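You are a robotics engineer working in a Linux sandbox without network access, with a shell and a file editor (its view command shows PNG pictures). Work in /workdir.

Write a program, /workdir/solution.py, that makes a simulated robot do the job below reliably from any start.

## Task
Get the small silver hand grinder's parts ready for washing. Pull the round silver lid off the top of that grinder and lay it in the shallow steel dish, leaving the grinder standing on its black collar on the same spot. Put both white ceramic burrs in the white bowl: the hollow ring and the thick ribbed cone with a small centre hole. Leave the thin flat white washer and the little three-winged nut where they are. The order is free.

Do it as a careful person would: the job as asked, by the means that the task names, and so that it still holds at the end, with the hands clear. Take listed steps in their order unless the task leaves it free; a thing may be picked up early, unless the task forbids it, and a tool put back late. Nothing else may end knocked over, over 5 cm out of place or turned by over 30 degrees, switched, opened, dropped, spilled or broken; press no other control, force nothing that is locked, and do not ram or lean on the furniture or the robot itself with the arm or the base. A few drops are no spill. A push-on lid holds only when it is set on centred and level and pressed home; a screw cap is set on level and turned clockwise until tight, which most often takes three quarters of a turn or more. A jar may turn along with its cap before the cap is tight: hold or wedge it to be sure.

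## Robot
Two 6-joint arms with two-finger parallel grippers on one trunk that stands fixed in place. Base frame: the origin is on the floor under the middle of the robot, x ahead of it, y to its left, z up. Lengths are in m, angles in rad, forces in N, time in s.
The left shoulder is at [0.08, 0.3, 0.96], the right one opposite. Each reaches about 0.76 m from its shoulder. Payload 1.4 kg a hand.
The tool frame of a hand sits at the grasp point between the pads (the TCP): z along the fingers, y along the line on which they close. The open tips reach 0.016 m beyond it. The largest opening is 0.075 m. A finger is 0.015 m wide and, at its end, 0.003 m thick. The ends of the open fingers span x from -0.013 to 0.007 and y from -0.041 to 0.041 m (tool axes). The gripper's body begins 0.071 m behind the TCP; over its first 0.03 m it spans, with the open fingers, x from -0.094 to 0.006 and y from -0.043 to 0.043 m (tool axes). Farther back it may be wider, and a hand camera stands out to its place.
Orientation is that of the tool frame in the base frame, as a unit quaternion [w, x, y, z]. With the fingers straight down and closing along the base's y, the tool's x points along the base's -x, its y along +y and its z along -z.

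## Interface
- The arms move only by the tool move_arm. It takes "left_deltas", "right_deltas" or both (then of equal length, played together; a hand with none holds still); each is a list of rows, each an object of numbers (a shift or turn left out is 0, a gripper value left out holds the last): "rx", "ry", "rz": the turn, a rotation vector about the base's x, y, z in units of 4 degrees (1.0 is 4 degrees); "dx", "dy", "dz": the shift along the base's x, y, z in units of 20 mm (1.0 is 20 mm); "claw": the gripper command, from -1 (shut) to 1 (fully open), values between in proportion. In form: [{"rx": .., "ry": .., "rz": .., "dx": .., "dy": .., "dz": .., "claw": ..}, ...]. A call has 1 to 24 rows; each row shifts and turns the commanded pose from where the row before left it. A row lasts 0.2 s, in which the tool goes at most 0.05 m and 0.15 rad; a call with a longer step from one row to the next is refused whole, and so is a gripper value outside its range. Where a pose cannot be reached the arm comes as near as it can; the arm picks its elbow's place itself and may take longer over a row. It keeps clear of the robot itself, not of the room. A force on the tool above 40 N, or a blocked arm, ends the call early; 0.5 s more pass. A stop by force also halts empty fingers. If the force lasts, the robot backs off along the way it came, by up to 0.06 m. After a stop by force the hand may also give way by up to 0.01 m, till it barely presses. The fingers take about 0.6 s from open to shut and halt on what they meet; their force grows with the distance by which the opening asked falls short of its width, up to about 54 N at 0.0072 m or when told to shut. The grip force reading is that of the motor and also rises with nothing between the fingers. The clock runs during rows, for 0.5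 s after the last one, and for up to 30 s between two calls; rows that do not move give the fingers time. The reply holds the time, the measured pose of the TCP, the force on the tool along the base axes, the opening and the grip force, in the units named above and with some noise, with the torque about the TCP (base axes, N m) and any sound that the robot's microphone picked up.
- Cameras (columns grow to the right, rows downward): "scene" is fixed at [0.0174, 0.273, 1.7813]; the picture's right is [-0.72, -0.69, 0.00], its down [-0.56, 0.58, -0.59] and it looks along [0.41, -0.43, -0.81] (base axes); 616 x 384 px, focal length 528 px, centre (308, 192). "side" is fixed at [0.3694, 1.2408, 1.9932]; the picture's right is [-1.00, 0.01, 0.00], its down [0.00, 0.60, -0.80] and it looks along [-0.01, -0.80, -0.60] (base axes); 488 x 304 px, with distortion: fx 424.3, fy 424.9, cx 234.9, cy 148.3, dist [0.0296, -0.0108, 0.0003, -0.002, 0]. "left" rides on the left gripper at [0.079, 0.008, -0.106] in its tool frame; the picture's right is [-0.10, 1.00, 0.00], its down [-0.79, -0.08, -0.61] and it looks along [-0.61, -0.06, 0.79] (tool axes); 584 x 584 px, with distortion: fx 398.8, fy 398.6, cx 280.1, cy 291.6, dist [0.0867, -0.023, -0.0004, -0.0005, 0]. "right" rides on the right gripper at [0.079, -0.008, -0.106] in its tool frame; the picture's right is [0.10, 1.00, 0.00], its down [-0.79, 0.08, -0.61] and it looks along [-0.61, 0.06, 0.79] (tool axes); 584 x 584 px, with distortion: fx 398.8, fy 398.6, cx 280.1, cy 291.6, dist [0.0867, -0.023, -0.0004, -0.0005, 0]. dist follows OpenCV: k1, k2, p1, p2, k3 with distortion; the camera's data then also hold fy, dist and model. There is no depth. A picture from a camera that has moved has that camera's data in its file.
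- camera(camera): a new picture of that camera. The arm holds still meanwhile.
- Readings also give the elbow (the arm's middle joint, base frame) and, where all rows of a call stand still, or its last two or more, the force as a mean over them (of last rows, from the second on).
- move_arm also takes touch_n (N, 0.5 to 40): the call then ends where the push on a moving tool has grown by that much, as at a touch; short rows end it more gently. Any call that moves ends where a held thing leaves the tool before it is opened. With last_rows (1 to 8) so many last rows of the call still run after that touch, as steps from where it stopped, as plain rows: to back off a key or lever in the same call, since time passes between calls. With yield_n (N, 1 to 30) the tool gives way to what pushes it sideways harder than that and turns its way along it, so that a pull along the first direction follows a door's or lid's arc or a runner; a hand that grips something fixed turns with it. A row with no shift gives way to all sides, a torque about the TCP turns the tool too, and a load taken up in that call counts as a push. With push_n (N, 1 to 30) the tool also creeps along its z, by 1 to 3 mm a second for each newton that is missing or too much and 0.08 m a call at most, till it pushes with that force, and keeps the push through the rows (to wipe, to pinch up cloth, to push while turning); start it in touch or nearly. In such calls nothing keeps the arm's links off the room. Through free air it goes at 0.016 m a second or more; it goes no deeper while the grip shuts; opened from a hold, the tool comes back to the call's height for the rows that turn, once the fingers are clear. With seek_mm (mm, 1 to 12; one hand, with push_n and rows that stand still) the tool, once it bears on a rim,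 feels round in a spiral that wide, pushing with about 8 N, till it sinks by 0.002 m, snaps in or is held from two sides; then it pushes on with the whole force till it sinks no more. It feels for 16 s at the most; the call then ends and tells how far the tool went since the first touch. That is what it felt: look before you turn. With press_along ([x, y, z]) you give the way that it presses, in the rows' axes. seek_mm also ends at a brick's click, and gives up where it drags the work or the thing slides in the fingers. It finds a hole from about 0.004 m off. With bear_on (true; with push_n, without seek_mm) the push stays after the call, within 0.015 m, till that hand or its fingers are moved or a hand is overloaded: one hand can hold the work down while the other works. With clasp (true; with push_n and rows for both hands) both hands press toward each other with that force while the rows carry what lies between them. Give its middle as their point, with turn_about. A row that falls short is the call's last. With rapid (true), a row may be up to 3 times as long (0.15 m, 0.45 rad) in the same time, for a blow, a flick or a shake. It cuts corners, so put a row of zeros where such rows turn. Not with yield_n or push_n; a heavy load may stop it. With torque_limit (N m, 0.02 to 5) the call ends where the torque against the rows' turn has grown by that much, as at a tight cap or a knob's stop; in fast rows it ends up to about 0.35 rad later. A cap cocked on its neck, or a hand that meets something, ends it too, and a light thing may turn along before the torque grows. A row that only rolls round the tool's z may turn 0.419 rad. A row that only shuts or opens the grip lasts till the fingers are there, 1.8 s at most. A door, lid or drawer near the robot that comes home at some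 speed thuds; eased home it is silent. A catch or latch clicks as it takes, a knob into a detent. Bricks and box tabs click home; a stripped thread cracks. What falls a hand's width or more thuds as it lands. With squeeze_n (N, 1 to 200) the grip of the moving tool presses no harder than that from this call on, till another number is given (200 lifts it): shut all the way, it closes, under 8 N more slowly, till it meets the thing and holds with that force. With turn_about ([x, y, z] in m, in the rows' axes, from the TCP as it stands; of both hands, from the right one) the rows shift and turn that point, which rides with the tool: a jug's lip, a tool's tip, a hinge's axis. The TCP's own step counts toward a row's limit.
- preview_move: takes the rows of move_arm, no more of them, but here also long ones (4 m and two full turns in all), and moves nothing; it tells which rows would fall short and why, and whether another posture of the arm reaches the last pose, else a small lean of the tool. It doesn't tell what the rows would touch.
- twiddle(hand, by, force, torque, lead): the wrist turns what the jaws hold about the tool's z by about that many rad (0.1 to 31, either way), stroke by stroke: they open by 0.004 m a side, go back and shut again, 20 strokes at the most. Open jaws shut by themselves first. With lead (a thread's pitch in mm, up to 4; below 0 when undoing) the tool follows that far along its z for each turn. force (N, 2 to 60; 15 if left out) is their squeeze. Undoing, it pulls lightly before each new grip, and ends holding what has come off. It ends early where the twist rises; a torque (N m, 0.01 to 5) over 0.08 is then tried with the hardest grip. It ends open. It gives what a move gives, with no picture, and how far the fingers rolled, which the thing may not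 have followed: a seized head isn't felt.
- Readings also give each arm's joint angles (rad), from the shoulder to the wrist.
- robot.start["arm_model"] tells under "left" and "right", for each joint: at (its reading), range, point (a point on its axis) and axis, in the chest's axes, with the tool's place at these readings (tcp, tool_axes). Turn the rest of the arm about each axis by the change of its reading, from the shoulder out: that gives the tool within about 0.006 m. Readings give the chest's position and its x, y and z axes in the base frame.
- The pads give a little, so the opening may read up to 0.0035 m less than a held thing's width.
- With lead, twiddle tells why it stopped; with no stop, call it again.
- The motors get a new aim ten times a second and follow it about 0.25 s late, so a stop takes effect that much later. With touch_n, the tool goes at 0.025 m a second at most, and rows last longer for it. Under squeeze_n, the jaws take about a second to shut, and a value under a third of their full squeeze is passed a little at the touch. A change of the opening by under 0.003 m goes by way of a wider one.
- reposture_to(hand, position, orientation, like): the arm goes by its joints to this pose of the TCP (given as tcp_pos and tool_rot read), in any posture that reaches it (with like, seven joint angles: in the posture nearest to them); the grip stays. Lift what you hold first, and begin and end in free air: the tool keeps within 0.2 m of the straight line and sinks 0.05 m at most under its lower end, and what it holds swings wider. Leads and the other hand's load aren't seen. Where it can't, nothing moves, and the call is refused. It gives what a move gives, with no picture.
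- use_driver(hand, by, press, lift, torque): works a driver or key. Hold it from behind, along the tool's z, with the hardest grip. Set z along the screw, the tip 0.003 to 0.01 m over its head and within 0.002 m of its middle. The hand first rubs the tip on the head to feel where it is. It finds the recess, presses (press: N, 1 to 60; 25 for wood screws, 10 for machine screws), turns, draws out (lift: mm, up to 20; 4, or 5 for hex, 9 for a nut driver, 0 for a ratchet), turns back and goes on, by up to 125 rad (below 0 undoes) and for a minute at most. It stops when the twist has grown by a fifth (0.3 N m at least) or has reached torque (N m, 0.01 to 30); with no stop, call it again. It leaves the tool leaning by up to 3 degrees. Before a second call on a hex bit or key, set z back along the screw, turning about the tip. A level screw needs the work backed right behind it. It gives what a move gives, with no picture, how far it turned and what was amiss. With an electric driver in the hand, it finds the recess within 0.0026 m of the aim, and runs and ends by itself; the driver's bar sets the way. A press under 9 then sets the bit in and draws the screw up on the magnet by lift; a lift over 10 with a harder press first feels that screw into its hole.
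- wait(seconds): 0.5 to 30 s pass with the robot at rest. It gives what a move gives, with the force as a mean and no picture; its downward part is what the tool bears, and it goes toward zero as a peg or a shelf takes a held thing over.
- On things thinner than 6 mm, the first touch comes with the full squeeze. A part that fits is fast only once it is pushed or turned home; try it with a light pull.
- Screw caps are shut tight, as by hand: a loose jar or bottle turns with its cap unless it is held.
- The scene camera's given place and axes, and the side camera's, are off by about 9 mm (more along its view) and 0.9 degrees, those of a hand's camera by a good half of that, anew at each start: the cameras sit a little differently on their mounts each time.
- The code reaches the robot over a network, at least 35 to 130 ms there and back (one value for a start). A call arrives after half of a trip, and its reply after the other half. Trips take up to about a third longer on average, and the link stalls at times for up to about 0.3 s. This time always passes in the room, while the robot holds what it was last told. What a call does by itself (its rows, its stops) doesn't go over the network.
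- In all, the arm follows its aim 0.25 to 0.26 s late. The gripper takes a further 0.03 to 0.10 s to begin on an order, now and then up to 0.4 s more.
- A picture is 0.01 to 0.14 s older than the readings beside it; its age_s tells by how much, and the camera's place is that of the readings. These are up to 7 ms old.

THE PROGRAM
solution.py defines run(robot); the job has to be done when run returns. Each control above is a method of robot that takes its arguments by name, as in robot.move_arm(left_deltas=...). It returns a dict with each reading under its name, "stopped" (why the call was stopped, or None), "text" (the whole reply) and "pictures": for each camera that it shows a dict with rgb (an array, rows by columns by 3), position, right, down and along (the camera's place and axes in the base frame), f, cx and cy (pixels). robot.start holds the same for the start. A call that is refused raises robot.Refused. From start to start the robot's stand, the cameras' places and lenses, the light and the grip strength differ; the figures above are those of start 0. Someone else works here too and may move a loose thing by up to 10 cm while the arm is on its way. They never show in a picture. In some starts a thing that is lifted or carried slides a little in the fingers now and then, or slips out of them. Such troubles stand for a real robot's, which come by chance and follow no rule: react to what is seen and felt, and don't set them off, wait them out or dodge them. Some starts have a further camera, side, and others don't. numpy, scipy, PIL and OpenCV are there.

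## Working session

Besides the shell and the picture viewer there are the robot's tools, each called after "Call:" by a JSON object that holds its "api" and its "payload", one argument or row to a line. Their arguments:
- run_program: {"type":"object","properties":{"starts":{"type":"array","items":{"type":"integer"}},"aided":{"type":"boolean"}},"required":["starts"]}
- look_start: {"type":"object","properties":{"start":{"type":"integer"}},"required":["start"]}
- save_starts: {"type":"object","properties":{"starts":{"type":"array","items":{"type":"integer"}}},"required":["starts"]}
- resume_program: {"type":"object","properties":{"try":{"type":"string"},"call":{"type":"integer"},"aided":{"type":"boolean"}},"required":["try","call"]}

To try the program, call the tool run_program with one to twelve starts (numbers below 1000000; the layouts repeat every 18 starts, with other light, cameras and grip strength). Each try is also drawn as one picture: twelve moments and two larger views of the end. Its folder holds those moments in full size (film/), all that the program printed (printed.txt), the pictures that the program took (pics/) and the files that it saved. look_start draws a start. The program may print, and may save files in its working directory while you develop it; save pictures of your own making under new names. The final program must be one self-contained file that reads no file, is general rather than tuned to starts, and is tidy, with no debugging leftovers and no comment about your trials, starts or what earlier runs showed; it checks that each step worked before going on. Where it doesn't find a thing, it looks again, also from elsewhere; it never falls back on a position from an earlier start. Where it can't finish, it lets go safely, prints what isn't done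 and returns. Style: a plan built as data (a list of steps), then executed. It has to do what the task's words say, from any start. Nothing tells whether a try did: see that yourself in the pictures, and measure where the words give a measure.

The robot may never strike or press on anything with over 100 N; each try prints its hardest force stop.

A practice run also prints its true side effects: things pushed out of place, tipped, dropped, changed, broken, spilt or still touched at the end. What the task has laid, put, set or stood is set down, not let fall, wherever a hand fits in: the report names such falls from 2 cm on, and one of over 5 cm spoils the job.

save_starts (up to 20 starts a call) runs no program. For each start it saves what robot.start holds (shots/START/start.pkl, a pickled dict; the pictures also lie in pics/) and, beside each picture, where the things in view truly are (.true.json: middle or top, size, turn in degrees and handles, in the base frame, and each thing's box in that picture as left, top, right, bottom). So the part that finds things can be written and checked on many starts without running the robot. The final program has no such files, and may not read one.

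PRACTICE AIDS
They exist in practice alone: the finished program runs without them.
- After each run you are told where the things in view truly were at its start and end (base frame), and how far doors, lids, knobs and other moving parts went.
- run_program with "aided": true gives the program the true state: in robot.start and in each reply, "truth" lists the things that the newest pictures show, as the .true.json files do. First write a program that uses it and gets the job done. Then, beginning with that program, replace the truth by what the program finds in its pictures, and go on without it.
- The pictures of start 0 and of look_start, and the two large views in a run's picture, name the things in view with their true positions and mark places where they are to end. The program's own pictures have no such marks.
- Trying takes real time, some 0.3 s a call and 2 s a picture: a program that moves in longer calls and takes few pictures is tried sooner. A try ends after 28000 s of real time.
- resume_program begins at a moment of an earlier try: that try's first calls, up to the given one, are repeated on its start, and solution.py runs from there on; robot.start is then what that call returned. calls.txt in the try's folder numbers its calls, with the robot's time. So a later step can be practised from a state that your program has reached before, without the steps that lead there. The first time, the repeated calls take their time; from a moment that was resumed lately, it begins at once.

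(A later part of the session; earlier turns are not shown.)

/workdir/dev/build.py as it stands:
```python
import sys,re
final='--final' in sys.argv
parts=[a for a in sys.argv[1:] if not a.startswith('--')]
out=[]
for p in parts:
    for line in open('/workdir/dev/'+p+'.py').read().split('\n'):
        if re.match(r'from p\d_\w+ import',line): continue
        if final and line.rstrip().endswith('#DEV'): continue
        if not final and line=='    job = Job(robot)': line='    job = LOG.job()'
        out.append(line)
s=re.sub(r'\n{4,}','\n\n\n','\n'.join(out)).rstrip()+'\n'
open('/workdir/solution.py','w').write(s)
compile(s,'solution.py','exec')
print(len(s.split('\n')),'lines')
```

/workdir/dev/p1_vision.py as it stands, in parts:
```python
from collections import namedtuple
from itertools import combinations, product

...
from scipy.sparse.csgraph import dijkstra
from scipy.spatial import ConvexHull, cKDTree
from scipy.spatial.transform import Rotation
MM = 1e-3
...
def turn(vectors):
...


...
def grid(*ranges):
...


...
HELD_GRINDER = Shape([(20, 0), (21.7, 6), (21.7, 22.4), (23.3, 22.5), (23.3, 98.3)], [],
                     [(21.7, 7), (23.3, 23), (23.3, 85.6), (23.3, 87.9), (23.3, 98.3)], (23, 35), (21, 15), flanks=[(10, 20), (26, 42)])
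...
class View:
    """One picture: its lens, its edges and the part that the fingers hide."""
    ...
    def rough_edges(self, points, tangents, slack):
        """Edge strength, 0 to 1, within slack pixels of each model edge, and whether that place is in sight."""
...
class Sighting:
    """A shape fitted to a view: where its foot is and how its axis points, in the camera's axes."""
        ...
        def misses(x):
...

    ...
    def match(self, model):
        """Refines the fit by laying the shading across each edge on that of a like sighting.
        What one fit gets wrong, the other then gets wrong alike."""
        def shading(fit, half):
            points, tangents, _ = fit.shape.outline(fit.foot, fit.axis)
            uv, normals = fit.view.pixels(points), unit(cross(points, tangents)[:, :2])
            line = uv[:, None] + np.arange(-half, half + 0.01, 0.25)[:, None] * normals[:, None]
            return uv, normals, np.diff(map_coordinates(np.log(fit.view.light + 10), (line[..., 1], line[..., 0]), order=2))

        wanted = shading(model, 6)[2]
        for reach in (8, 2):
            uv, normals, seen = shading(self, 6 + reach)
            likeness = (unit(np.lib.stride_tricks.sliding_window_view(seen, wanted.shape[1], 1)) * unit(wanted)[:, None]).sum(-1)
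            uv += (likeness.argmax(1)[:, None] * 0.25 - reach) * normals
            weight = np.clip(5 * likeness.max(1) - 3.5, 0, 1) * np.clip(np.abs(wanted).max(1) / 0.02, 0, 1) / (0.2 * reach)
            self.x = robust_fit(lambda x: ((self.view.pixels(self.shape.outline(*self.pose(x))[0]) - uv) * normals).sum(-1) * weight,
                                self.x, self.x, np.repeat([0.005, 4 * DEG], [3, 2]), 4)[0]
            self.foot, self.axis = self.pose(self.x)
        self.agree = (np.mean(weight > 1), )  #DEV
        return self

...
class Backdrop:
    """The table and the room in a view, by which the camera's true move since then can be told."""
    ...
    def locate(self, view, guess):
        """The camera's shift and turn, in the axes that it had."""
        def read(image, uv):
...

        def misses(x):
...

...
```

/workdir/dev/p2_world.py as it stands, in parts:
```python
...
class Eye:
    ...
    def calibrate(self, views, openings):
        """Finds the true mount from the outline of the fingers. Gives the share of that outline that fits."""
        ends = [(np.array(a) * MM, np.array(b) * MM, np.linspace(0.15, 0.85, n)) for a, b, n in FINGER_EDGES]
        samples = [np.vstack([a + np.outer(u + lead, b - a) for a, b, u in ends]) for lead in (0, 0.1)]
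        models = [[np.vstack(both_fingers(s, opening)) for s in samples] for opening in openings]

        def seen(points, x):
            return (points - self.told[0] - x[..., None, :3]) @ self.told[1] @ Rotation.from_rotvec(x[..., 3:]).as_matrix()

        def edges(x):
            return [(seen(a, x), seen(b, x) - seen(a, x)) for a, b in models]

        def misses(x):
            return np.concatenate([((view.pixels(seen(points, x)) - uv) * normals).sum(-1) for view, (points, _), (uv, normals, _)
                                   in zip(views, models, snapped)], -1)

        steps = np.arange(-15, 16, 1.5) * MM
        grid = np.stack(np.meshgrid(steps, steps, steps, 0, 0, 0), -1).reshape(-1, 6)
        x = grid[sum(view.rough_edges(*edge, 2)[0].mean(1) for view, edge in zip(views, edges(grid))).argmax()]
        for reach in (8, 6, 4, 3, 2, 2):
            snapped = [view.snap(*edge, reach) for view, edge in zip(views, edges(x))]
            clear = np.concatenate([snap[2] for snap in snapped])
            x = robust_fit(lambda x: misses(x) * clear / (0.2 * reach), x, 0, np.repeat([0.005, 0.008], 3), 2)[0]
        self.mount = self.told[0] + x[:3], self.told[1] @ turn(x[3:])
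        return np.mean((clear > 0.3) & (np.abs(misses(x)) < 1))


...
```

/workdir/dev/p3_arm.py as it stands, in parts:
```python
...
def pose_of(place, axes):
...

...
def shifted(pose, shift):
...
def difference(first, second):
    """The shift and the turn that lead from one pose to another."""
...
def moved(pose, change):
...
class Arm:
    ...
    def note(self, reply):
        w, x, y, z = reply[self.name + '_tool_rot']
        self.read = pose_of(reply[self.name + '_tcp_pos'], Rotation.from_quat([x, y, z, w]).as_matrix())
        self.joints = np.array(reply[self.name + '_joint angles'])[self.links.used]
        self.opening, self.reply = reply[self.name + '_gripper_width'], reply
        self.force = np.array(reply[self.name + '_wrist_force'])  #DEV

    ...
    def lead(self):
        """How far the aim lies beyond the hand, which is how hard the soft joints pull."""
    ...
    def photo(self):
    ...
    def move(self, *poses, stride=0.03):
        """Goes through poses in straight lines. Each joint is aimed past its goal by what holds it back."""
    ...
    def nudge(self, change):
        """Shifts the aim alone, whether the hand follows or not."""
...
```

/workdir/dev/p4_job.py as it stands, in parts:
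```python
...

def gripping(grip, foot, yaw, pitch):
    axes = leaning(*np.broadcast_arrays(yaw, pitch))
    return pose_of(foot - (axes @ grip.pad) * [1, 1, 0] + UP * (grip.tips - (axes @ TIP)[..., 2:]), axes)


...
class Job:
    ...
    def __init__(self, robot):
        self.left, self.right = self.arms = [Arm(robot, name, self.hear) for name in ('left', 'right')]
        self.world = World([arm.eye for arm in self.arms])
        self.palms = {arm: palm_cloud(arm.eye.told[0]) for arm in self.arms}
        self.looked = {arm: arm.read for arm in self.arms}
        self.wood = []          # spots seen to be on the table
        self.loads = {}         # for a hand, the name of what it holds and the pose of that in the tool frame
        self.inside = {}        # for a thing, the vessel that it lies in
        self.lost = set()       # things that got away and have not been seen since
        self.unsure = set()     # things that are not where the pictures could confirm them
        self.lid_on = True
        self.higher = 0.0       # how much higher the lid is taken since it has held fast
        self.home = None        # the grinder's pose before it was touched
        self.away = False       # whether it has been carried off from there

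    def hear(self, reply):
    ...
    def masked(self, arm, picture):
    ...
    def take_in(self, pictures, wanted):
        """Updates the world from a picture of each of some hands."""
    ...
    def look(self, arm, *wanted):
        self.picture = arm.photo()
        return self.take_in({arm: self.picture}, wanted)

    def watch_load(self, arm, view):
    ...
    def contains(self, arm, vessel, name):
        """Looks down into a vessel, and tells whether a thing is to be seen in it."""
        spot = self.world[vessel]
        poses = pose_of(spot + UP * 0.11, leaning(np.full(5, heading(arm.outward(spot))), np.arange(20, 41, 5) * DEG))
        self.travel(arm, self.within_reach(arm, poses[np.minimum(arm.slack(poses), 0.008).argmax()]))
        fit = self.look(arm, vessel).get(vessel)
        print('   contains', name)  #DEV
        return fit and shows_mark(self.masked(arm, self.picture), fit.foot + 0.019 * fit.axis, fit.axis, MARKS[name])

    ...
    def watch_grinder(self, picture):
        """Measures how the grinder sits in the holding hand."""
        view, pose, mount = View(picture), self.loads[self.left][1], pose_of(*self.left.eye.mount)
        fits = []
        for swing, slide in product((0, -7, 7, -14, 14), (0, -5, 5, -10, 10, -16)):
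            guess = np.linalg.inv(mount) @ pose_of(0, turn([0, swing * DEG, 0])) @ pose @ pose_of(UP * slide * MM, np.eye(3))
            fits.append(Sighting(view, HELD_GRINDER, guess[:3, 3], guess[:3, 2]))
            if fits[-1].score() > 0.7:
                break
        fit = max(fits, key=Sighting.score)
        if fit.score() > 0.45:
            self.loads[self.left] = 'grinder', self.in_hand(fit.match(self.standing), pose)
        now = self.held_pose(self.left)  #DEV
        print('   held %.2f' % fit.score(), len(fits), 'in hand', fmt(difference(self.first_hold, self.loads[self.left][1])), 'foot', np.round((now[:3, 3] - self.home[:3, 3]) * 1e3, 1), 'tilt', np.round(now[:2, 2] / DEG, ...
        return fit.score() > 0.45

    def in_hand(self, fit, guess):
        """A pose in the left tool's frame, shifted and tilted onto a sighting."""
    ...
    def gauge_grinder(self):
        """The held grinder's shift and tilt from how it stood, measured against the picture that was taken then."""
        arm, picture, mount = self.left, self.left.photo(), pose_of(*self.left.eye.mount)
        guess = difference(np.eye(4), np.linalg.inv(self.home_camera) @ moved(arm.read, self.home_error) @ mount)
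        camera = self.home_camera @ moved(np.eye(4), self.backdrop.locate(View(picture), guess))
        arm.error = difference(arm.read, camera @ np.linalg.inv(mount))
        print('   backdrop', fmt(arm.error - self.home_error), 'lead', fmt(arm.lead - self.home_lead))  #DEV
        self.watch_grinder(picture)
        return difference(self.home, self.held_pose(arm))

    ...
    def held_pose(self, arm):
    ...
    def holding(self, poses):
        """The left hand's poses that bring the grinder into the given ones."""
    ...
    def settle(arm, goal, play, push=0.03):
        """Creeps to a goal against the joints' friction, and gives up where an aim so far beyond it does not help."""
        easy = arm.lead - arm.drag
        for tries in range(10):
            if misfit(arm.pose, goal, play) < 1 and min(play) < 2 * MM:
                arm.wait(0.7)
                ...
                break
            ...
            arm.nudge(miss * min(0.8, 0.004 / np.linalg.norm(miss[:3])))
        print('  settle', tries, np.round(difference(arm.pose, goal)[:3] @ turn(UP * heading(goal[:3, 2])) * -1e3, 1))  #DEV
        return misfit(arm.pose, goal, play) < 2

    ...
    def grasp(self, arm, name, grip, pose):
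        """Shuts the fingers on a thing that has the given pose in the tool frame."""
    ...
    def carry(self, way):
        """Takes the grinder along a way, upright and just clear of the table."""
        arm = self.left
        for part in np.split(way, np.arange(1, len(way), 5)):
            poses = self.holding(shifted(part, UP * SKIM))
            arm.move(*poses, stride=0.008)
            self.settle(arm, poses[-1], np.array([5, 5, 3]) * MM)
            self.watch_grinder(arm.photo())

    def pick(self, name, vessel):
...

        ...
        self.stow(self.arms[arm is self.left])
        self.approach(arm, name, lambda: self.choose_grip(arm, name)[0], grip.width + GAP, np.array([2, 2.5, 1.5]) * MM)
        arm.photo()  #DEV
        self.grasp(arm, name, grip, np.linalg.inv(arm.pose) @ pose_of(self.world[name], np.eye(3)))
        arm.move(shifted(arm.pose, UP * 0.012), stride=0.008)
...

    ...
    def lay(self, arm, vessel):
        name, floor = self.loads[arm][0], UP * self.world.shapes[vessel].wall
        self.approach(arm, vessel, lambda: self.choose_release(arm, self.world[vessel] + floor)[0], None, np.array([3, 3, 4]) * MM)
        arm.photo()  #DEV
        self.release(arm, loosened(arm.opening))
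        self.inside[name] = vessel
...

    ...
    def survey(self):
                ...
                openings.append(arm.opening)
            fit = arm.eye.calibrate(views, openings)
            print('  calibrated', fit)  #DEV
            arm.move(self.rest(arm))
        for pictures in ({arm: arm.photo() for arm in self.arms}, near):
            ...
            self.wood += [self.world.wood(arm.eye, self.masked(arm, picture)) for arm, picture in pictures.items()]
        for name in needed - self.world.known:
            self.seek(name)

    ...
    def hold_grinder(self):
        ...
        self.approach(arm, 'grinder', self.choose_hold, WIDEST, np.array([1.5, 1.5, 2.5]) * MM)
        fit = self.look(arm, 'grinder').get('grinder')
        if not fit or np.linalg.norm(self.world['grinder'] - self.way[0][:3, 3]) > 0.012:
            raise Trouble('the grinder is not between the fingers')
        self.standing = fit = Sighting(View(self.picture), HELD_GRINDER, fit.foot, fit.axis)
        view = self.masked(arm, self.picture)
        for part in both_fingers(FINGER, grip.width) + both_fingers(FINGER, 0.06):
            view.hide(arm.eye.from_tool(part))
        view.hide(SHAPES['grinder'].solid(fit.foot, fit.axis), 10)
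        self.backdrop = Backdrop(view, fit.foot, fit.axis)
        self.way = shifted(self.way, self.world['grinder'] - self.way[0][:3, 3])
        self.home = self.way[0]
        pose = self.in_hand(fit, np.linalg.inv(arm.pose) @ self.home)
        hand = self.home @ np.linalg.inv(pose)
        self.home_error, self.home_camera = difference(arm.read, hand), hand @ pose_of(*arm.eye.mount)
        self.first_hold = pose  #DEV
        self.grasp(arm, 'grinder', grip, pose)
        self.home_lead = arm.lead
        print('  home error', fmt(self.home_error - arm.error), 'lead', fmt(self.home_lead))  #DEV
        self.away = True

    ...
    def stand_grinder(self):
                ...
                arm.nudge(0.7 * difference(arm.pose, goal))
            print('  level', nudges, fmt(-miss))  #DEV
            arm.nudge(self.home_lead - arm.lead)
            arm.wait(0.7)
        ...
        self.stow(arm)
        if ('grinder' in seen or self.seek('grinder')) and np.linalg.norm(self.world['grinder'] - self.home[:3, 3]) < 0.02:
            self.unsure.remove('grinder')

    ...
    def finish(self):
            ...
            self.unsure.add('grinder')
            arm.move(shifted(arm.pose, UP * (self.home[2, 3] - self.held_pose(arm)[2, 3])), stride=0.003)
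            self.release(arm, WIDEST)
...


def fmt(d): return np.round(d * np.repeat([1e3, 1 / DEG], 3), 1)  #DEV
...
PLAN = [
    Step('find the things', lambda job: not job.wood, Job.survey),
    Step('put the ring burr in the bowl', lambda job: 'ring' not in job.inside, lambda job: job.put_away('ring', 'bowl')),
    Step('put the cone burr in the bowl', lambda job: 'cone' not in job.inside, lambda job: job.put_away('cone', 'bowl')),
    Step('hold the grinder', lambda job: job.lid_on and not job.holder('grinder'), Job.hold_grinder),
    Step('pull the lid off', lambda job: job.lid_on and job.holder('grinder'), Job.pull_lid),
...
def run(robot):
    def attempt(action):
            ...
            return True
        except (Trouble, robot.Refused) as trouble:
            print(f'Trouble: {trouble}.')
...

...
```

```bash
cd /workdir/dev; for f in p1_vision p2_world p3_arm p4_job; do cp $f.py old32_$f.py; done; python3 - <<'E'
def edit(path, pairs):
    s=open(path).read()
    for a,b in pairs:
        assert s.count(a)==1,(path,a,s.count(a))
        s=s.replace(a,b)
    open(path,'w').write(s)

edit('p1_vision.py',[
('from collections import namedtuple\n','''"""Gets the parts of a small hand grinder ready for washing: both burrs into the bowl, the lid into the dish.

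The things are found by fitting their round outlines to the pictures of the hand cameras. The same fits tell how far each
hand is from where its motors read it. The steps are listed in PLAN, at the end of the file."""
from collections import namedtuple
'''),
('from scipy.spatial import ConvexHull, cKDTree','from scipy.spatial import ConvexHull, QhullError, cKDTree'),
("        self.agree = (np.mean(weight > 1), )  #DEV\n",""),
])
edit('p2_world.py',[
('"""Finds the true mount from the outline of the fingers. Gives the share of that outline that fits."""','"""Finds the true mount from the outline of the fingers, provided that most of that outline fits."""'),
('''        grid = np.stack(np.meshgrid(steps, steps, steps, 0, 0, 0), -1).reshape(-1, 6)
        x = grid[sum(view.rough_edges(*edge, 2)[0].mean(1) for view, edge in zip(views, edges(grid))).argmax()]''',
'''        guesses = np.stack(grid(steps, steps, steps, 0, 0, 0), 1)
        x = guesses[sum(view.rough_edges(*edge, 2)[0].mean(1) for view, edge in zip(views, edges(guesses))).argmax()]'''),
('''        self.mount = self.told[0] + x[:3], self.told[1] @ turn(x[3:])
        return np.mean((clear > 0.3) & (np.abs(misses(x)) < 1))''',
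'''        if np.mean((clear > 0.3) & (np.abs(misses(x)) < 1)) > 0.5:
            self.mount = self.told[0] + x[:3], self.told[1] @ turn(x[3:])'''),
])
edit('p3_arm.py',[
("self.opening, self.reply = reply[self.name + '_gripper_width'], reply","self.opening = reply[self.name + '_gripper_width']\n        self.reply = reply  #DEV"),
])
edit('p4_job.py',[
('''        self.home = None        # the grinder's pose before it was touched
        self.away = False       # whether it has been carried off from there
''','''        self.home = None        # how all was before the grinder was touched
        self.away = False       # whether it has been carried off from there
        self.way = None         # its poses from there to where the lid is pulled
        self.pull = None        # the yaw and the pitch of the hand that pulls
'''),
('''def gripping(grip''','''# The grinder before it is touched: its pose and its sighting, the backdrop, and the holding hand's camera, error and lead.
Home = namedtuple('Home', 'pose sighting backdrop camera error lead')


def gripping(grip'''),
('''        self.picture = arm.photo()
        return self.take_in({arm: self.picture}, wanted)''','''        return self.take_in({arm: arm.photo()}, wanted)'''),
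('''        fit = self.look(arm, vessel).get(vessel)
''','''        picture = arm.photo()
        fit = self.take_in({arm: picture}, [vessel]).get(vessel)
'''),
('self.masked(arm, self.picture), fit.foot + 0.019','self.masked(arm, picture), fit.foot + 0.019'),
('fit.match(self.standing)','fit.match(self.home.sighting)'),
("(now[:3, 3] - self.home[:3, 3])","(now[:3, 3] - self.home.pose[:3, 3])"),
('''        arm, picture, mount = self.left, self.left.photo(), pose_of(*self.left.eye.mount)
        guess = difference(np.eye(4), np.linalg.inv(self.home_camera) @ moved(arm.read, self.home_error) @ mount)
        camera = self.home_camera @ moved(np.eye(4), self.backdrop.locate(View(picture), guess))
''','''        arm, home, picture, mount = self.left, self.home, self.left.photo(), pose_of(*self.left.eye.mount)
        guess = difference(np.eye(4), np.linalg.inv(home.camera) @ moved(arm.read, home.error) @ mount)
        camera = home.camera @ moved(np.eye(4), home.backdrop.locate(View(picture), guess))
'''),
("fmt(arm.error - self.home_error), 'lead', fmt(arm.lead - self.home_lead))","fmt(arm.error - home.error), 'lead', fmt(arm.lead - home.lead))"),
("return difference(self.home, self.held_pose(arm))","return difference(home.pose, self.held_pose(arm))"),
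('''        for tries in range(10):
            if misfit''','''        for _ in range(10):
            if misfit'''),
("print('  settle', tries, ","print('  settle', _, "),
('''np.array([2, 2.5, 1.5]) * MM)
        arm.photo()  #DEV
''','''np.array([2, 2.5, 1.5]) * MM)
'''),
('''np.array([3, 3, 4]) * MM)
        arm.photo()  #DEV
''','''np.array([3, 3, 4]) * MM)
'''),
('''            fit = arm.eye.calibrate(views, openings)
            print('  calibrated', fit)  #DEV
''','''            arm.eye.calibrate(views, openings)
'''),
("for name in needed - self.world.known:","for name in sorted(needed - self.world.known):"),
('''        fit = self.look(arm, 'grinder').get('grinder')
        if not fit or''','''        picture = arm.photo()
        fit = self.take_in({arm: picture}, ['grinder']).get('grinder')
        if not fit or'''),
('''        self.standing = fit = Sighting(View(self.picture), HELD_GRINDER, fit.foot, fit.axis)
        view = self.masked(arm, self.picture)
''','''        fit, view = Sighting(View(picture), HELD_GRINDER, fit.foot, fit.axis), self.masked(arm, picture)
'''),
('''        self.backdrop = Backdrop(view, fit.foot, fit.axis)
        self.way = shifted(self.way, self.world['grinder'] - self.way[0][:3, 3])
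        self.home = self.way[0]
        pose = self.in_hand(fit, np.linalg.inv(arm.pose) @ self.home)
        hand = self.home @ np.linalg.inv(pose)
        self.home_error, self.home_camera = difference(arm.read, hand), hand @ pose_of(*arm.eye.mount)
        self.first_hold = pose  #DEV
        self.grasp(arm, 'grinder', grip, pose)
        self.home_lead = arm.lead
        print('  home error', fmt(self.home_error - arm.error), 'lead', fmt(self.home_lead))  #DEV
''','''        self.way = shifted(self.way, self.world['grinder'] - self.way[0][:3, 3])
        pose = self.in_hand(fit, np.linalg.inv(arm.pose) @ self.way[0])
        hand = self.way[0] @ np.linalg.inv(pose)
        error = difference(arm.read, hand)
        self.first_hold = pose  #DEV
        self.grasp(arm, 'grinder', grip, pose)
        self.home = Home(self.way[0], fit, Backdrop(view, fit.foot, fit.axis), hand @ pose_of(*arm.eye.mount), error, arm.lead)
        print('  home error', fmt(error - arm.error), 'lead', fmt(arm.lead))  #DEV
'''),
('''        arm = self.left
        self.gauge_grinder()
        for tries in range(12):
            goal = self.holding(self.home)
            arm.move(goal, stride=0.003)
            for nudges in range(8):
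                miss = difference(self.held_pose(arm), self.home)''','''        arm, home = self.left, self.home
        self.gauge_grinder()
        for tries in range(12):
            goal = self.holding(home.pose)
            arm.move(goal, stride=0.003)
            for _ in range(8):
                miss = difference(self.held_pose(arm), home.pose)'''),
("print('  level', nudges,","print('  level', _,"),
("arm.nudge(self.home_lead - arm.lead)","arm.nudge(home.lead - arm.lead)"),
("np.linalg.norm(self.world['grinder'] - self.home[:3, 3]) < 0.02","np.linalg.norm(self.world['grinder'] - home.pose[:3, 3]) < 0.02"),
("UP * (self.home[2, 3] - self.held_pose(arm)[2, 3])","UP * (self.home.pose[2, 3] - self.held_pose(arm)[2, 3])"),
("except (Trouble, robot.Refused) as trouble:","except (Trouble, robot.Refused, np.linalg.LinAlgError, QhullError) as trouble:"),
])
E
grep -n "self\.home\b[^.]\|home_\|self.picture\|self.standing\|self.backdrop" p4_job.py; python3 build.py --final p1_vision p2_world p3_arm p4_job; python3 - <<'E'
import ast,builtins
src=open('/workdir/solution.py').read(); t=ast.parse(src)
# unused names and undefined names
defs={}
for n in ast.walk(t):
    if isinstance(n,(ast.FunctionDef,ast.ClassDef)): defs[n.name]=n.lineno
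    if isinstance(n,ast.Name) and isinstance(n.ctx,ast.Store): defs.setdefault(n.id,n.lineno)
    if isinstance(n,ast.Attribute) and isinstance(n.ctx,ast.Store): defs.setdefault(n.attr,n.lineno)
    if isinstance(n,ast.alias): defs[n.asname or n.name]=0
    if isinstance(n,ast.arg): defs.setdefault(n.arg,n.lineno)
    if isinstance(n,ast.ExceptHandler) and n.name: defs[n.name]=n.lineno
loads={n.id for n in ast.walk(t) if isinstance(n,ast.Name) and isinstance(n.ctx,ast.Load)}
attrs={n.attr for n in ast.walk(t) if isinstance(n,ast.Attribute) and isinstance(n.ctx,ast.Load)}
print('unused',[(k,v) for k,v in defs.items() if k not in loads|attrs and not k.startswith('_')])
print('undefined',[k for k in loads if k not in defs and not hasattr(builtins,k)])
for f in ast.walk(t):
    if isinstance(f,ast.FunctionDef):
        st={n.id for n in ast.walk(f) if isinstance(n,ast.Name) and isinstance(n.ctx,ast.Store)}|{a.arg for a in f.args.args}
        ld={n.id for n in ast.walk(f) if isinstance(n,ast.Name) and isinstance(n.ctx,ast.Load)}
        if st-ld-{'_','self'}: print(f.name,st-ld-{'_','self'})
print(max(map(len,src.split('\n'))))
E
```

```text
105:        self.home = None        # how all was before the grinder was touched
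259:        arm, home, picture, mount = self.left, self.home, self.left.photo(), pose_of(*self.left.eye.mount)
619:        self.home = Home(self.way[0], fit, Backdrop(view, fit.foot, fit.axis), hand @ pose_of(*arm.eye.mount), error, arm.lead)
1501 lines
unused [('run', 1478)]
undefined []
145
```

```bash
cd /workdir/dev; python3 build.py p1_vision p2_world p3_arm p4_job logger
```

```text
1665 lines
```

Call:
{"api": "run_program", "payload": {
  "starts": [44,45,46,47,48,49,50,51,52,53,54,55],
  "aided": true
}}

```text
start 44: the program ran to its end; ended at 287 s after 156 calls; force stops 0; side effects: none; picture: runs/040_start44/film.png
truly, at the start (base frame, m): small coffee grinder middle [0.58, -0.07, 0.961], turned 90.0 degrees; small grinder cone burr middle [0.59, 0.05, 0.908], turned 90.0 degrees; white cupping bowl middle [0.48, 0.03, 0.929], turned 90.0 degrees; small grinder ring burr middle [0.55, 0.13, 0.907], turned 90.0 degrees; small grinder catch cup middle [0.465, -0.296, 0.926], turned 90.0 degrees; steel parts dish middle [0.51, -0.19, 0.912], turned 90.0 degrees; small grinder lid middle [0.58, -0.07, 1.0], turned 90.0 degrees; dark roast jar middle [0.45, -0.64, 0.947], turned 90.0 degrees; coffee press middle [0.49, 0.63, 0.986], turned 110.0 degrees; dark roast jar lid middle [0.45, -0.64, 0.996], turned 90.0 degrees; plunger middle [0.499, 0.605, 1.023], turned 110.0 degrees
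truly, at the end (base frame, m): small coffee grinder middle [0.58, -0.069, 0.961], turned 90.0 degrees; small grinder cone burr middle [0.479, 0.031, 0.916], turned 122.0 degrees; white cupping bowl middle [0.48, 0.03, 0.929], turned 90.0 degrees; small grinder ring burr middle [0.477, 0.032, 0.914], turned 77.0 degrees; small grinder catch cup middle [0.465, -0.296, 0.926], turned 90.0 degrees; small grinder lid middle [0.513, -0.192, 0.913], turned -69.0 degrees; steel parts dish middle [0.51, -0.19, 0.912], turned 90.0 degrees; plunger middle [0.499, 0.605, 1.023], turned 110.0 degrees; dark roast jar lid middle [0.45, -0.64, 0.996], turned 90.0 degrees; coffee press middle [0.49, 0.63, 0.986], turned 110.0 degrees
truly, parts that move: small grinder crank knob turns from 0 (shut) to 360 (open) degrees: -0 at the start, -0 to -0 on the way, -0 at the end; small grinder shaft turns from 0 (shut) to 360 (open) degrees: -0 at the start, -0 to -0 on the way, -0 at the end; tall grinder crank knob turns from 0 (shut) to 360 (open) degrees: 0 at the start, 0 to 0 on the way, 0 at the end

start 45: the program ran to its end; ended at 293 s after 182 calls; force stops 0; side effects: none; picture: runs/040_start45/film.png
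truly, at the start (base frame, m): small coffee grinder middle [0.63, -0.07, 0.961], turned 90.0 degrees; small grinder cone burr middle [0.64, 0.05, 0.908], turned 90.0 degrees; white cupping bowl middle [0.53, 0.03, 0.929], turned 90.0 degrees; small grinder ring burr middle [0.6, 0.13, 0.907], turned 90.0 degrees; small grinder catch cup middle [0.515, -0.296, 0.926], turned 90.0 degrees; steel parts dish middle [0.56, -0.19, 0.912], turned 90.0 degrees; dark roast jar middle [0.5, -0.64, 0.947], turned 90.0 degrees; coffee press middle [0.54, 0.63, 0.986], turned 110.0 degrees; dark roast jar lid middle [0.5, -0.64, 0.996], turned 90.0 degrees; small grinder lid middle [0.63, -0.07, 1.0], turned 90.0 degrees; plunger middle [0.549, 0.605, 1.023], turned 110.0 degrees
truly, at the end (base frame, m): small coffee grinder middle [0.63, -0.071, 0.961], turned 90.0 degrees; small grinder cone burr middle [0.534, 0.029, 0.915], turned 116.0 degrees; white cupping bowl middle [0.53, 0.03, 0.929], turned 90.0 degrees; small grinder ring burr middle [0.532, 0.03, 0.914], turned 78.0 degrees; small grinder catch cup middle [0.515, -0.296, 0.926], turned 90.0 degrees; small grinder lid middle [0.561, -0.189, 0.913], turned -61.0 degrees; steel parts dish middle [0.56, -0.19, 0.912], turned 90.0 degrees; plunger middle [0.549, 0.605, 1.023], turned 110.0 degrees; dark roast jar lid middle [0.5, -0.64, 0.996], turned 90.0 degrees
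truly, parts that move: small grinder crank knob turns from 0 (shut) to 360 (open) degrees: -0 at the start, -0 to -0 on the way, -0 at the end; small grinder shaft turns from 0 (shut) to 360 (open) degrees: -0 at the start, -0.3 to -0 on the way, -0.3 at the end; tall grinder crank knob turns from 0 (shut) to 360 (open) degrees: 0 at the start, 0 to 0 on the way, 0 at the end

start 46: the program ran to its end; ended at 313 s after 178 calls; force stops 0; side effects: none; picture: runs/040_start46/film.png
truly, at the start (base frame, m): small coffee grinder middle [0.58, -0.07, 0.961], turned 90.0 degrees; small grinder cone burr middle [0.59, 0.05, 0.908], turned 90.0 degrees; white cupping bowl middle [0.48, 0.03, 0.929], turned 90.0 degrees; small grinder ring burr middle [0.55, 0.13, 0.907], turned 90.0 degrees; small grinder catch cup middle [0.465, -0.296, 0.926], turned 90.0 degrees; steel parts dish middle [0.51, -0.19, 0.912], turned 90.0 degrees; small grinder lid middle [0.58, -0.07, 1.0], turned 90.0 degrees; dark roast jar middle [0.45, -0.64, 0.947], turned 90.0 degrees; coffee press middle [0.49, 0.63, 0.986], turned 110.0 degrees; dark roast jar lid middle [0.45, -0.64, 0.996], turned 90.0 degrees; plunger middle [0.499, 0.605, 1.023], turned 110.0 degrees
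truly, at the end (base frame, m): small coffee grinder middle [0.579, -0.069, 0.961], turned 90.0 degrees; small grinder cone burr middle [0.481, 0.038, 0.915], turned 122.0 degrees; white cupping bowl middle [0.481, 0.039, 0.929], turned 89.0 degrees; small grinder ring burr middle [0.48, 0.039, 0.914], turned 75.0 degrees; small grinder catch cup middle [0.465, -0.296, 0.926], turned 90.0 degrees; small grinder lid middle [0.501, -0.195, 0.913], turned -56.0 degrees; steel parts dish middle [0.51, -0.19, 0.912], turned 90.0 degrees; plunger middle [0.499, 0.605, 1.023], turned 110.0 degrees; dark roast jar lid middle [0.45, -0.64, 0.996], turned 90.0 degrees; coffee press middle [0.49, 0.63, 0.986], turned 110.0 degrees
truly, parts that move: small grinder crank knob turns from 0 (shut) to 360 (open) degrees: -0 at the start, -0 to -0 on the way, -0 at the end; small grinder shaft turns from 0 (shut) to 360 (open) degrees: -0 at the start, -0.1 to 2 on the way, 1.8 at the end; tall grinder crank knob turns from 0 (shut) to 360 (open) degrees: 0 at the start, 0 to 0 on the way, 0 at the end

start 47: the program ran to its end; ended at 306 s after 188 calls; force stops 0; side effects: none; picture: runs/040_start47/film.png
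truly, at the start (base frame, m): small coffee grinder middle [0.63, -0.07, 0.961], turned 90.0 degrees; small grinder cone burr middle [0.64, 0.05, 0.908], turned 90.0 degrees; white cupping bowl middle [0.53, 0.03, 0.929], turned 90.0 degrees; small grinder ring burr middle [0.6, 0.13, 0.907], turned 90.0 degrees; small grinder catch cup middle [0.515, -0.296, 0.926], turned 90.0 degrees; steel parts dish middle [0.56, -0.19, 0.912], turned 90.0 degrees; dark roast jar middle [0.5, -0.64, 0.947], turned 90.0 degrees; coffee press middle [0.54, 0.63, 0.986], turned 110.0 degrees; dark roast jar lid middle [0.5, -0.64, 0.996], turned 90.0 degrees; small grinder lid middle [0.63, -0.07, 1.0], turned 90.0 degrees; plunger middle [0.549, 0.605, 1.023], turned 110.0 degrees
truly, at the end (base frame, m): small coffee grinder middle [0.629, -0.069, 0.961], turned 90.0 degrees; small grinder cone burr middle [0.531, 0.029, 0.915], turned 117.0 degrees; white cupping bowl middle [0.53, 0.03, 0.929], turned 90.0 degrees; small grinder ring burr middle [0.531, 0.029, 0.914], turned 77.0 degrees; small grinder catch cup middle [0.515, -0.296, 0.926], turned 90.0 degrees; small grinder lid middle [0.565, -0.192, 0.913], turned -102.0 degrees; steel parts dish middle [0.56, -0.19, 0.912], turned 90.0 degrees; plunger middle [0.549, 0.605, 1.023], turned 110.0 degrees
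truly, parts that move: small grinder crank knob turns from 0 (shut) to 360 (open) degrees: -0 at the start, -0 to -0 on the way, -0 at the end; small grinder shaft turns from 0 (shut) to 360 (open) degrees: -0 at the start, -0.3 to -0 on the way, -0.2 at the end; tall grinder crank knob turns from 0 (shut) to 360 (open) degrees: 0 at the start, 0 to 0 on the way, 0 at the end

start 48: the program ran to its end; ended at 299 s after 172 calls; force stops 0; side effects: none; picture: runs/040_start48/film.png
truly, at the start (base frame, m): small coffee grinder middle [0.58, -0.07, 0.961], turned 90.0 degrees; small grinder cone burr middle [0.59, 0.05, 0.908], turned 90.0 degrees; white cupping bowl middle [0.48, 0.03, 0.929], turned 90.0 degrees; small grinder ring burr middle [0.55, 0.13, 0.907], turned 90.0 degrees; small grinder catch cup middle [0.465, -0.296, 0.926], turned 90.0 degrees; steel parts dish middle [0.51, -0.19, 0.912], turned 90.0 degrees; dark roast jar middle [0.45, -0.64, 0.947], turned 90.0 degrees; small grinder lid middle [0.58, -0.07, 1.0], turned 90.0 degrees; coffee press middle [0.49, 0.63, 0.986], turned 110.0 degrees; dark roast jar lid middle [0.45, -0.64, 0.996], turned 90.0 degrees; plunger middle [0.499, 0.605, 1.023], turned 110.0 degrees
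truly, at the end (base frame, m): small coffee grinder middle [0.582, -0.07, 0.961], turned 90.0 degrees; small grinder cone burr middle [0.479, 0.031, 0.921], turned 112.0 degrees; white cupping bowl middle [0.48, 0.03, 0.929], turned 89.0 degrees; small grinder ring burr middle [0.475, 0.033, 0.914], turned 76.0 degrees; small grinder catch cup middle [0.465, -0.296, 0.926], turned 90.0 degrees; small grinder lid middle [0.513, -0.19, 0.913], turned -56.0 degrees; steel parts dish middle [0.51, -0.19, 0.912], turned 90.0 degrees; plunger middle [0.499, 0.605, 1.023], turned 110.0 degrees; dark roast jar lid middle [0.45, -0.64, 0.996], turned 90.0 degrees; coffee press middle [0.49, 0.63, 0.986], turned 110.0 degrees
truly, parts that move: small grinder crank knob turns from 0 (shut) to 360 (open) degrees: -0 at the start, -0 to -0 on the way, -0 at the end; small grinder shaft turns from 0 (shut) to 360 (open) degrees: -0 at the start, -0 to -0 on the way, -0 at the end; tall grinder crank knob turns from 0 (shut) to 360 (open) degrees: 0 at the start, 0 to 0 on the way, 0 at the end

start 49: the program ran to its end; ended at 326 s after 201 calls; force stops 0; side effects: none; picture: runs/040_start49/film.png
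truly, at the start (base frame, m): small coffee grinder middle [0.63, -0.07, 0.961], turned 90.0 degrees; small grinder cone burr middle [0.64, 0.05, 0.908], turned 90.0 degrees; white cupping bowl middle [0.53, 0.03, 0.929], turned 90.0 degrees; small grinder ring burr middle [0.6, 0.13, 0.907], turned 90.0 degrees; small grinder catch cup middle [0.515, -0.296, 0.926], turned 90.0 degrees; steel parts dish middle [0.56, -0.19, 0.912], turned 90.0 degrees; dark roast jar middle [0.5, -0.64, 0.947], turned 90.0 degrees; coffee press middle [0.54, 0.63, 0.986], turned 110.0 degrees; dark roast jar lid middle [0.5, -0.64, 0.996], turned 90.0 degrees; small grinder lid middle [0.63, -0.07, 1.0], turned 90.0 degrees; plunger middle [0.549, 0.605, 1.023], turned 110.0 degrees
truly, at the end (base frame, m): small coffee grinder middle [0.629, -0.069, 0.961], turned 88.0 degrees; small grinder cone burr middle [0.527, 0.025, 0.915], turned 115.0 degrees; white cupping bowl middle [0.53, 0.03, 0.929], turned 90.0 degrees; small grinder ring burr middle [0.527, 0.025, 0.914], turned 77.0 degrees; small grinder catch cup middle [0.515, -0.296, 0.926], turned 90.0 degrees; small grinder lid middle [0.563, -0.188, 0.913], turned -57.0 degrees; steel parts dish middle [0.56, -0.19, 0.912], turned 90.0 degrees; plunger middle [0.549, 0.605, 1.023], turned 110.0 degrees; dark roast jar lid middle [0.5, -0.64, 0.996], turned 90.0 degrees
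truly, parts that move: small grinder crank knob turns from 0 (shut) to 360 (open) degrees: -0 at the start, -0 to -0 on the way, -0 at the end; small grinder shaft turns from 0 (shut) to 360 (open) degrees: -0 at the start, -0.7 to -0 on the way, -0.4 at the end; tall grinder crank knob turns from 0 (shut) to 360 (open) degrees: 0 at the start, 0 to 0 on the way, 0 at the end

start 50: the program ran to its end; ended at 340 s after 194 calls; force stops 0; side effects: none; picture: runs/040_start50/film.png
truly, at the start (base frame, m): small coffee grinder middle [0.58, -0.07, 0.961], turned 90.0 degrees; small grinder cone burr middle [0.59, 0.05, 0.908], turned 90.0 degrees; white cupping bowl middle [0.48, 0.03, 0.929], turned 90.0 degrees; small grinder ring burr middle [0.55, 0.13, 0.907], turned 90.0 degrees; small grinder catch cup middle [0.465, -0.296, 0.926], turned 90.0 degrees; steel parts dish middle [0.51, -0.19, 0.912], turned 90.0 degrees; small grinder lid middle [0.58, -0.07, 1.0], turned 90.0 degrees; coffee press middle [0.49, 0.63, 0.986], turned 110.0 degrees; dark roast jar lid middle [0.45, -0.64, 0.996], turned 90.0 degrees; plunger middle [0.499, 0.605, 1.023], turned 110.0 degrees
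truly, at the end (base frame, m): small coffee grinder middle [0.579, -0.07, 0.961], turned 90.0 degrees; small grinder cone burr middle [0.48, 0.033, 0.915], turned 126.0 degrees; white cupping bowl middle [0.48, 0.03, 0.929], turned 89.0 degrees; small grinder ring burr middle [0.48, 0.033, 0.914], turned 78.0 degrees; small grinder catch cup middle [0.465, -0.296, 0.926], turned 90.0 degrees; small grinder lid middle [0.51, -0.187, 0.913], turned -63.0 degrees; steel parts dish middle [0.51, -0.19, 0.912], turned 90.0 degrees; plunger middle [0.499, 0.605, 1.023], turned 110.0 degrees; dark roast jar lid middle [0.45, -0.64, 0.996], turned 90.0 degrees; coffee press middle [0.49, 0.63, 0.986], turned 110.0 degrees
truly, parts that move: small grinder crank knob turns from 0 (shut) to 360 (open) degrees: -0 at the start, -0 to -0 on the way, -0 at the end; small grinder shaft turns from 0 (shut) to 360 (open) degrees: -0 at the start, -0 to 0.6 on the way, 0.6 at the end; tall grinder crank knob turns from 0 (shut) to 360 (open) degrees: 0 at the start, 0 to 0 on the way, 0 at the end

start 51: the program ran to its end; ended at 300 s after 169 calls; force stops 0; side effects: none; picture: runs/040_start51/film.png
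truly, at the start (base frame, m): small coffee grinder middle [0.63, -0.07, 0.961], turned 90.0 degrees; small grinder cone burr middle [0.64, 0.05, 0.908], turned 90.0 degrees; white cupping bowl middle [0.53, 0.03, 0.929], turned 90.0 degrees; small grinder ring burr middle [0.6, 0.13, 0.907], turned 90.0 degrees; small grinder catch cup middle [0.515, -0.296, 0.926], turned 90.0 degrees; steel parts dish middle [0.56, -0.19, 0.912], turned 90.0 degrees; dark roast jar middle [0.5, -0.64, 0.947], turned 90.0 degrees; coffee press middle [0.54, 0.63, 0.986], turned 110.0 degrees; dark roast jar lid middle [0.5, -0.64, 0.996], turned 90.0 degrees; small grinder lid middle [0.63, -0.07, 1.0], turned 90.0 degrees; plunger middle [0.549, 0.605, 1.023], turned 110.0 degrees
truly, at the end (base frame, m): small coffee grinder middle [0.63, -0.069, 0.961], turned 88.0 degrees; small grinder cone burr middle [0.536, 0.028, 0.915], turned 118.0 degrees; white cupping bowl middle [0.53, 0.03, 0.929], turned 90.0 degrees; small grinder ring burr middle [0.535, 0.028, 0.914], turned 78.0 degrees; small grinder catch cup middle [0.515, -0.296, 0.926], turned 90.0 degrees; small grinder lid middle [0.565, -0.191, 0.913], turned -60.0 degrees; steel parts dish middle [0.56, -0.19, 0.912], turned 90.0 degrees; plunger middle [0.549, 0.605, 1.023], turned 110.0 degrees
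truly, parts that move: small grinder crank knob turns from 0 (shut) to 360 (open) degrees: -0 at the start, -0 to -0 on the way, -0 at the end; small grinder shaft turns from 0 (shut) to 360 (open) degrees: -0 at the start, -0 to 0.1 on the way, 0.1 at the end; tall grinder crank knob turns from 0 (shut) to 360 (open) degrees: 0 at the start, 0 to 0 on the way, 0 at the end

start 52: the program ran to its end; ended at 477 s after 225 calls; force stops 0; side effects: none; picture: runs/040_start52/film.png
truly, at the start (base frame, m): small coffee grinder middle [0.58, -0.07, 0.961], turned 90.0 degrees; small grinder cone burr middle [0.59, 0.05, 0.908], turned 90.0 degrees; white cupping bowl middle [0.48, 0.03, 0.929], turned 90.0 degrees; small grinder ring burr middle [0.55, 0.13, 0.907], turned 90.0 degrees; small grinder catch cup middle [0.465, -0.296, 0.926], turned 90.0 degrees; steel parts dish middle [0.51, -0.19, 0.912], turned 90.0 degrees; dark roast jar middle [0.45, -0.64, 0.947], turned 90.0 degrees; coffee press middle [0.49, 0.63, 0.986], turned 110.0 degrees; small grinder lid middle [0.58, -0.07, 1.0], turned 90.0 degrees; dark roast jar lid middle [0.45, -0.64, 0.996], turned 90.0 degrees; plunger middle [0.499, 0.605, 1.023], turned 110.0 degrees
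truly, at the end (base frame, m): small coffee grinder middle [0.581, -0.071, 0.961], turned 90.0 degrees; small grinder cone burr middle [0.482, 0.03, 0.915], turned 130.0 degrees; white cupping bowl middle [0.48, 0.03, 0.929], turned 90.0 degrees; small grinder ring burr middle [0.481, 0.03, 0.914], turned 72.0 degrees; small grinder catch cup middle [0.465, -0.296, 0.926], turned 90.0 degrees; small grinder lid middle [0.509, -0.188, 0.913], turned 5.0 degrees; steel parts dish middle [0.51, -0.19, 0.912], turned 90.0 degrees; plunger middle [0.499, 0.605, 1.023], turned 110.0 degrees; dark roast jar lid middle [0.45, -0.64, 0.996], turned 90.0 degrees; coffee press middle [0.49, 0.63, 0.986], turned 110.0 degrees; dark roast jar middle [0.45, -0.64, 0.947], turned 90.0 degrees
truly, parts that move: small grinder crank knob turns from 0 (shut) to 360 (open) degrees: -0 at the start, -0 to -0 on the way, -0 at the end; small grinder shaft turns from 0 (shut) to 360 (open) degrees: -0 at the start, -0 to -0 on the way, -0 at the end; tall grinder crank knob turns from 0 (shut) to 360 (open) degrees: 0 at the start, 0 to 0 on the way, 0 at the end

start 53: the program ran to its end; ended at 314 s after 175 calls; force stops 0; side effects: none; picture: runs/040_start53/film.png
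truly, at the start (base frame, m): small coffee grinder middle [0.58, -0.07, 0.961], turned 90.0 degrees; small grinder cone burr middle [0.59, 0.05, 0.908], turned 90.0 degrees; white cupping bowl middle [0.48, 0.03, 0.929], turned 90.0 degrees; small grinder ring burr middle [0.55, 0.13, 0.907], turned 90.0 degrees; small grinder catch cup middle [0.465, -0.296, 0.926], turned 90.0 degrees; steel parts dish middle [0.51, -0.19, 0.912], turned 90.0 degrees; dark roast jar middle [0.45, -0.64, 0.947], turned 90.0 degrees; coffee press middle [0.49, 0.63, 0.986], turned 110.0 degrees; small grinder lid middle [0.58, -0.07, 1.0], turned 90.0 degrees; dark roast jar lid middle [0.45, -0.64, 0.996], turned 90.0 degrees; plunger middle [0.499, 0.605, 1.023], turned 110.0 degrees
truly, at the end (base frame, m): small coffee grinder middle [0.581, -0.07, 0.961], turned 90.0 degrees; small grinder cone burr middle [0.479, 0.03, 0.915], turned 124.0 degrees; white cupping bowl middle [0.48, 0.03, 0.929], turned 90.0 degrees; small grinder ring burr middle [0.479, 0.03, 0.914], turned 131.0 degrees; small grinder catch cup middle [0.465, -0.296, 0.926], turned 90.0 degrees; small grinder lid middle [0.512, -0.19, 0.913], turned -61.0 degrees; steel parts dish middle [0.51, -0.19, 0.912], turned 90.0 degrees; plunger middle [0.499, 0.605, 1.023], turned 110.0 degrees; dark roast jar lid middle [0.45, -0.64, 0.996], turned 90.0 degrees; coffee press middle [0.49, 0.63, 0.986], turned 110.0 degrees
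truly, parts that move: small grinder crank knob turns from 0 (shut) to 360 (open) degrees: -0 at the start, -0 to -0 on the way, -0 at the end; small grinder shaft turns from 0 (shut) to 360 (open) degrees: -0 at the start, -0 to 0.1 on the way, 0.1 at the end; tall grinder crank knob turns from 0 (shut) to 360 (open) degrees: 0 at the start, 0 to 0 on the way, 0 at the end

start 54: the program ran to its end; ended at 267 s after 142 calls; force stops 0; side effects: none; picture: runs/040_start54/film.png
truly, at the start (base frame, m): small coffee grinder middle [0.53, -0.07, 0.961], turned 90.0 degrees; small grinder cone burr middle [0.54, 0.05, 0.908], turned 90.0 degrees; white cupping bowl middle [0.43, 0.03, 0.929], turned 90.0 degrees; small grinder ring burr middle [0.5, 0.13, 0.907], turned 90.0 degrees; dark roast jar lid middle [0.4, -0.64, 0.996], turned 90.0 degrees; dark roast jar middle [0.4, -0.64, 0.947], turned 90.0 degrees; small grinder catch cup middle [0.415, -0.296, 0.926], turned 90.0 degrees; plunger middle [0.449, 0.605, 1.023], turned 110.0 degrees; coffee press middle [0.44, 0.63, 0.986], turned 110.0 degrees; steel parts dish middle [0.46, -0.19, 0.912], turned 90.0 degrees; small grinder lid middle [0.53, -0.07, 1.0], turned 90.0 degrees
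truly, at the end (base frame, m): small coffee grinder middle [0.53, -0.066, 0.961], turned 90.0 degrees; small grinder cone burr middle [0.431, 0.029, 0.915], turned 71.0 degrees; white cupping bowl middle [0.43, 0.03, 0.929], turned 90.0 degrees; small grinder ring burr middle [0.43, 0.03, 0.914], turned 75.0 degrees; small grinder catch cup middle [0.415, -0.296, 0.926], turned 90.0 degrees; small grinder lid middle [0.46, -0.19, 0.913], turned 10.0 degrees; steel parts dish middle [0.46, -0.19, 0.912], turned 90.0 degrees; plunger middle [0.449, 0.605, 1.023], turned 110.0 degrees; dark roast jar lid middle [0.4, -0.64, 0.996], turned 90.0 degrees; coffee press middle [0.44, 0.63, 0.986], turned 110.0 degrees; small grinder click washer middle [0.675, 0.008, 0.902], turned 105.0 degrees
truly, parts that move: small grinder crank knob turns from 0 (shut) to 360 (open) degrees: -0 at the start, -0 to -0 on the way, -0 at the end; small grinder shaft turns from 0 (shut) to 360 (open) degrees: -0 at the start, -0 to 0.1 on the way, 0.1 at the end; tall grinder crank knob turns from 0 (shut) to 360 (open) degrees: 0 at the start, 0 to 0 on the way, 0 at the end

start 55: the program ran to its end; ended at 289 s after 169 calls; force stops 0; side effects: none; picture: runs/040_start55/film.png
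truly, at the start (base frame, m): small coffee grinder middle [0.63, -0.07, 0.961], turned 90.0 degrees; small grinder cone burr middle [0.64, 0.05, 0.908], turned 90.0 degrees; white cupping bowl middle [0.53, 0.03, 0.929], turned 90.0 degrees; small grinder ring burr middle [0.6, 0.13, 0.907], turned 90.0 degrees; small grinder catch cup middle [0.515, -0.296, 0.926], turned 90.0 degrees; steel parts dish middle [0.56, -0.19, 0.912], turned 90.0 degrees; dark roast jar middle [0.5, -0.64, 0.947], turned 90.0 degrees; dark roast jar lid middle [0.5, -0.64, 0.996], turned 90.0 degrees; coffee press middle [0.54, 0.63, 0.986], turned 110.0 degrees; small grinder lid middle [0.63, -0.07, 1.0], turned 90.0 degrees; plunger middle [0.549, 0.605, 1.023], turned 110.0 degrees
truly, at the end (base frame, m): small coffee grinder middle [0.629, -0.069, 0.961], turned 89.0 degrees; small grinder cone burr middle [0.533, 0.029, 0.916], turned 120.0 degrees; white cupping bowl middle [0.53, 0.03, 0.929], turned 90.0 degrees; small grinder ring burr middle [0.532, 0.028, 0.914], turned 80.0 degrees; small grinder catch cup middle [0.515, -0.296, 0.926], turned 90.0 degrees; small grinder lid middle [0.563, -0.189, 0.913], turned -57.0 degrees; steel parts dish middle [0.56, -0.19, 0.912], turned 90.0 degrees; plunger middle [0.549, 0.605, 1.023], turned 110.0 degrees; dark roast jar lid middle [0.5, -0.64, 0.996], turned 90.0 degrees
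truly, parts that move: small grinder crank knob turns from 0 (shut) to 360 (open) degrees: -0 at the start, -0 to -0 on the way, -0 at the end; small grinder shaft turns from 0 (shut) to 360 (open) degrees: -0 at the start, -1.1 to -0 on the way, -1.1 at the end; tall grinder crank knob turns from 0 (shut) to 360 (open) degrees: 0 at the start, 0 to 0 on the way, 0 at the end
```

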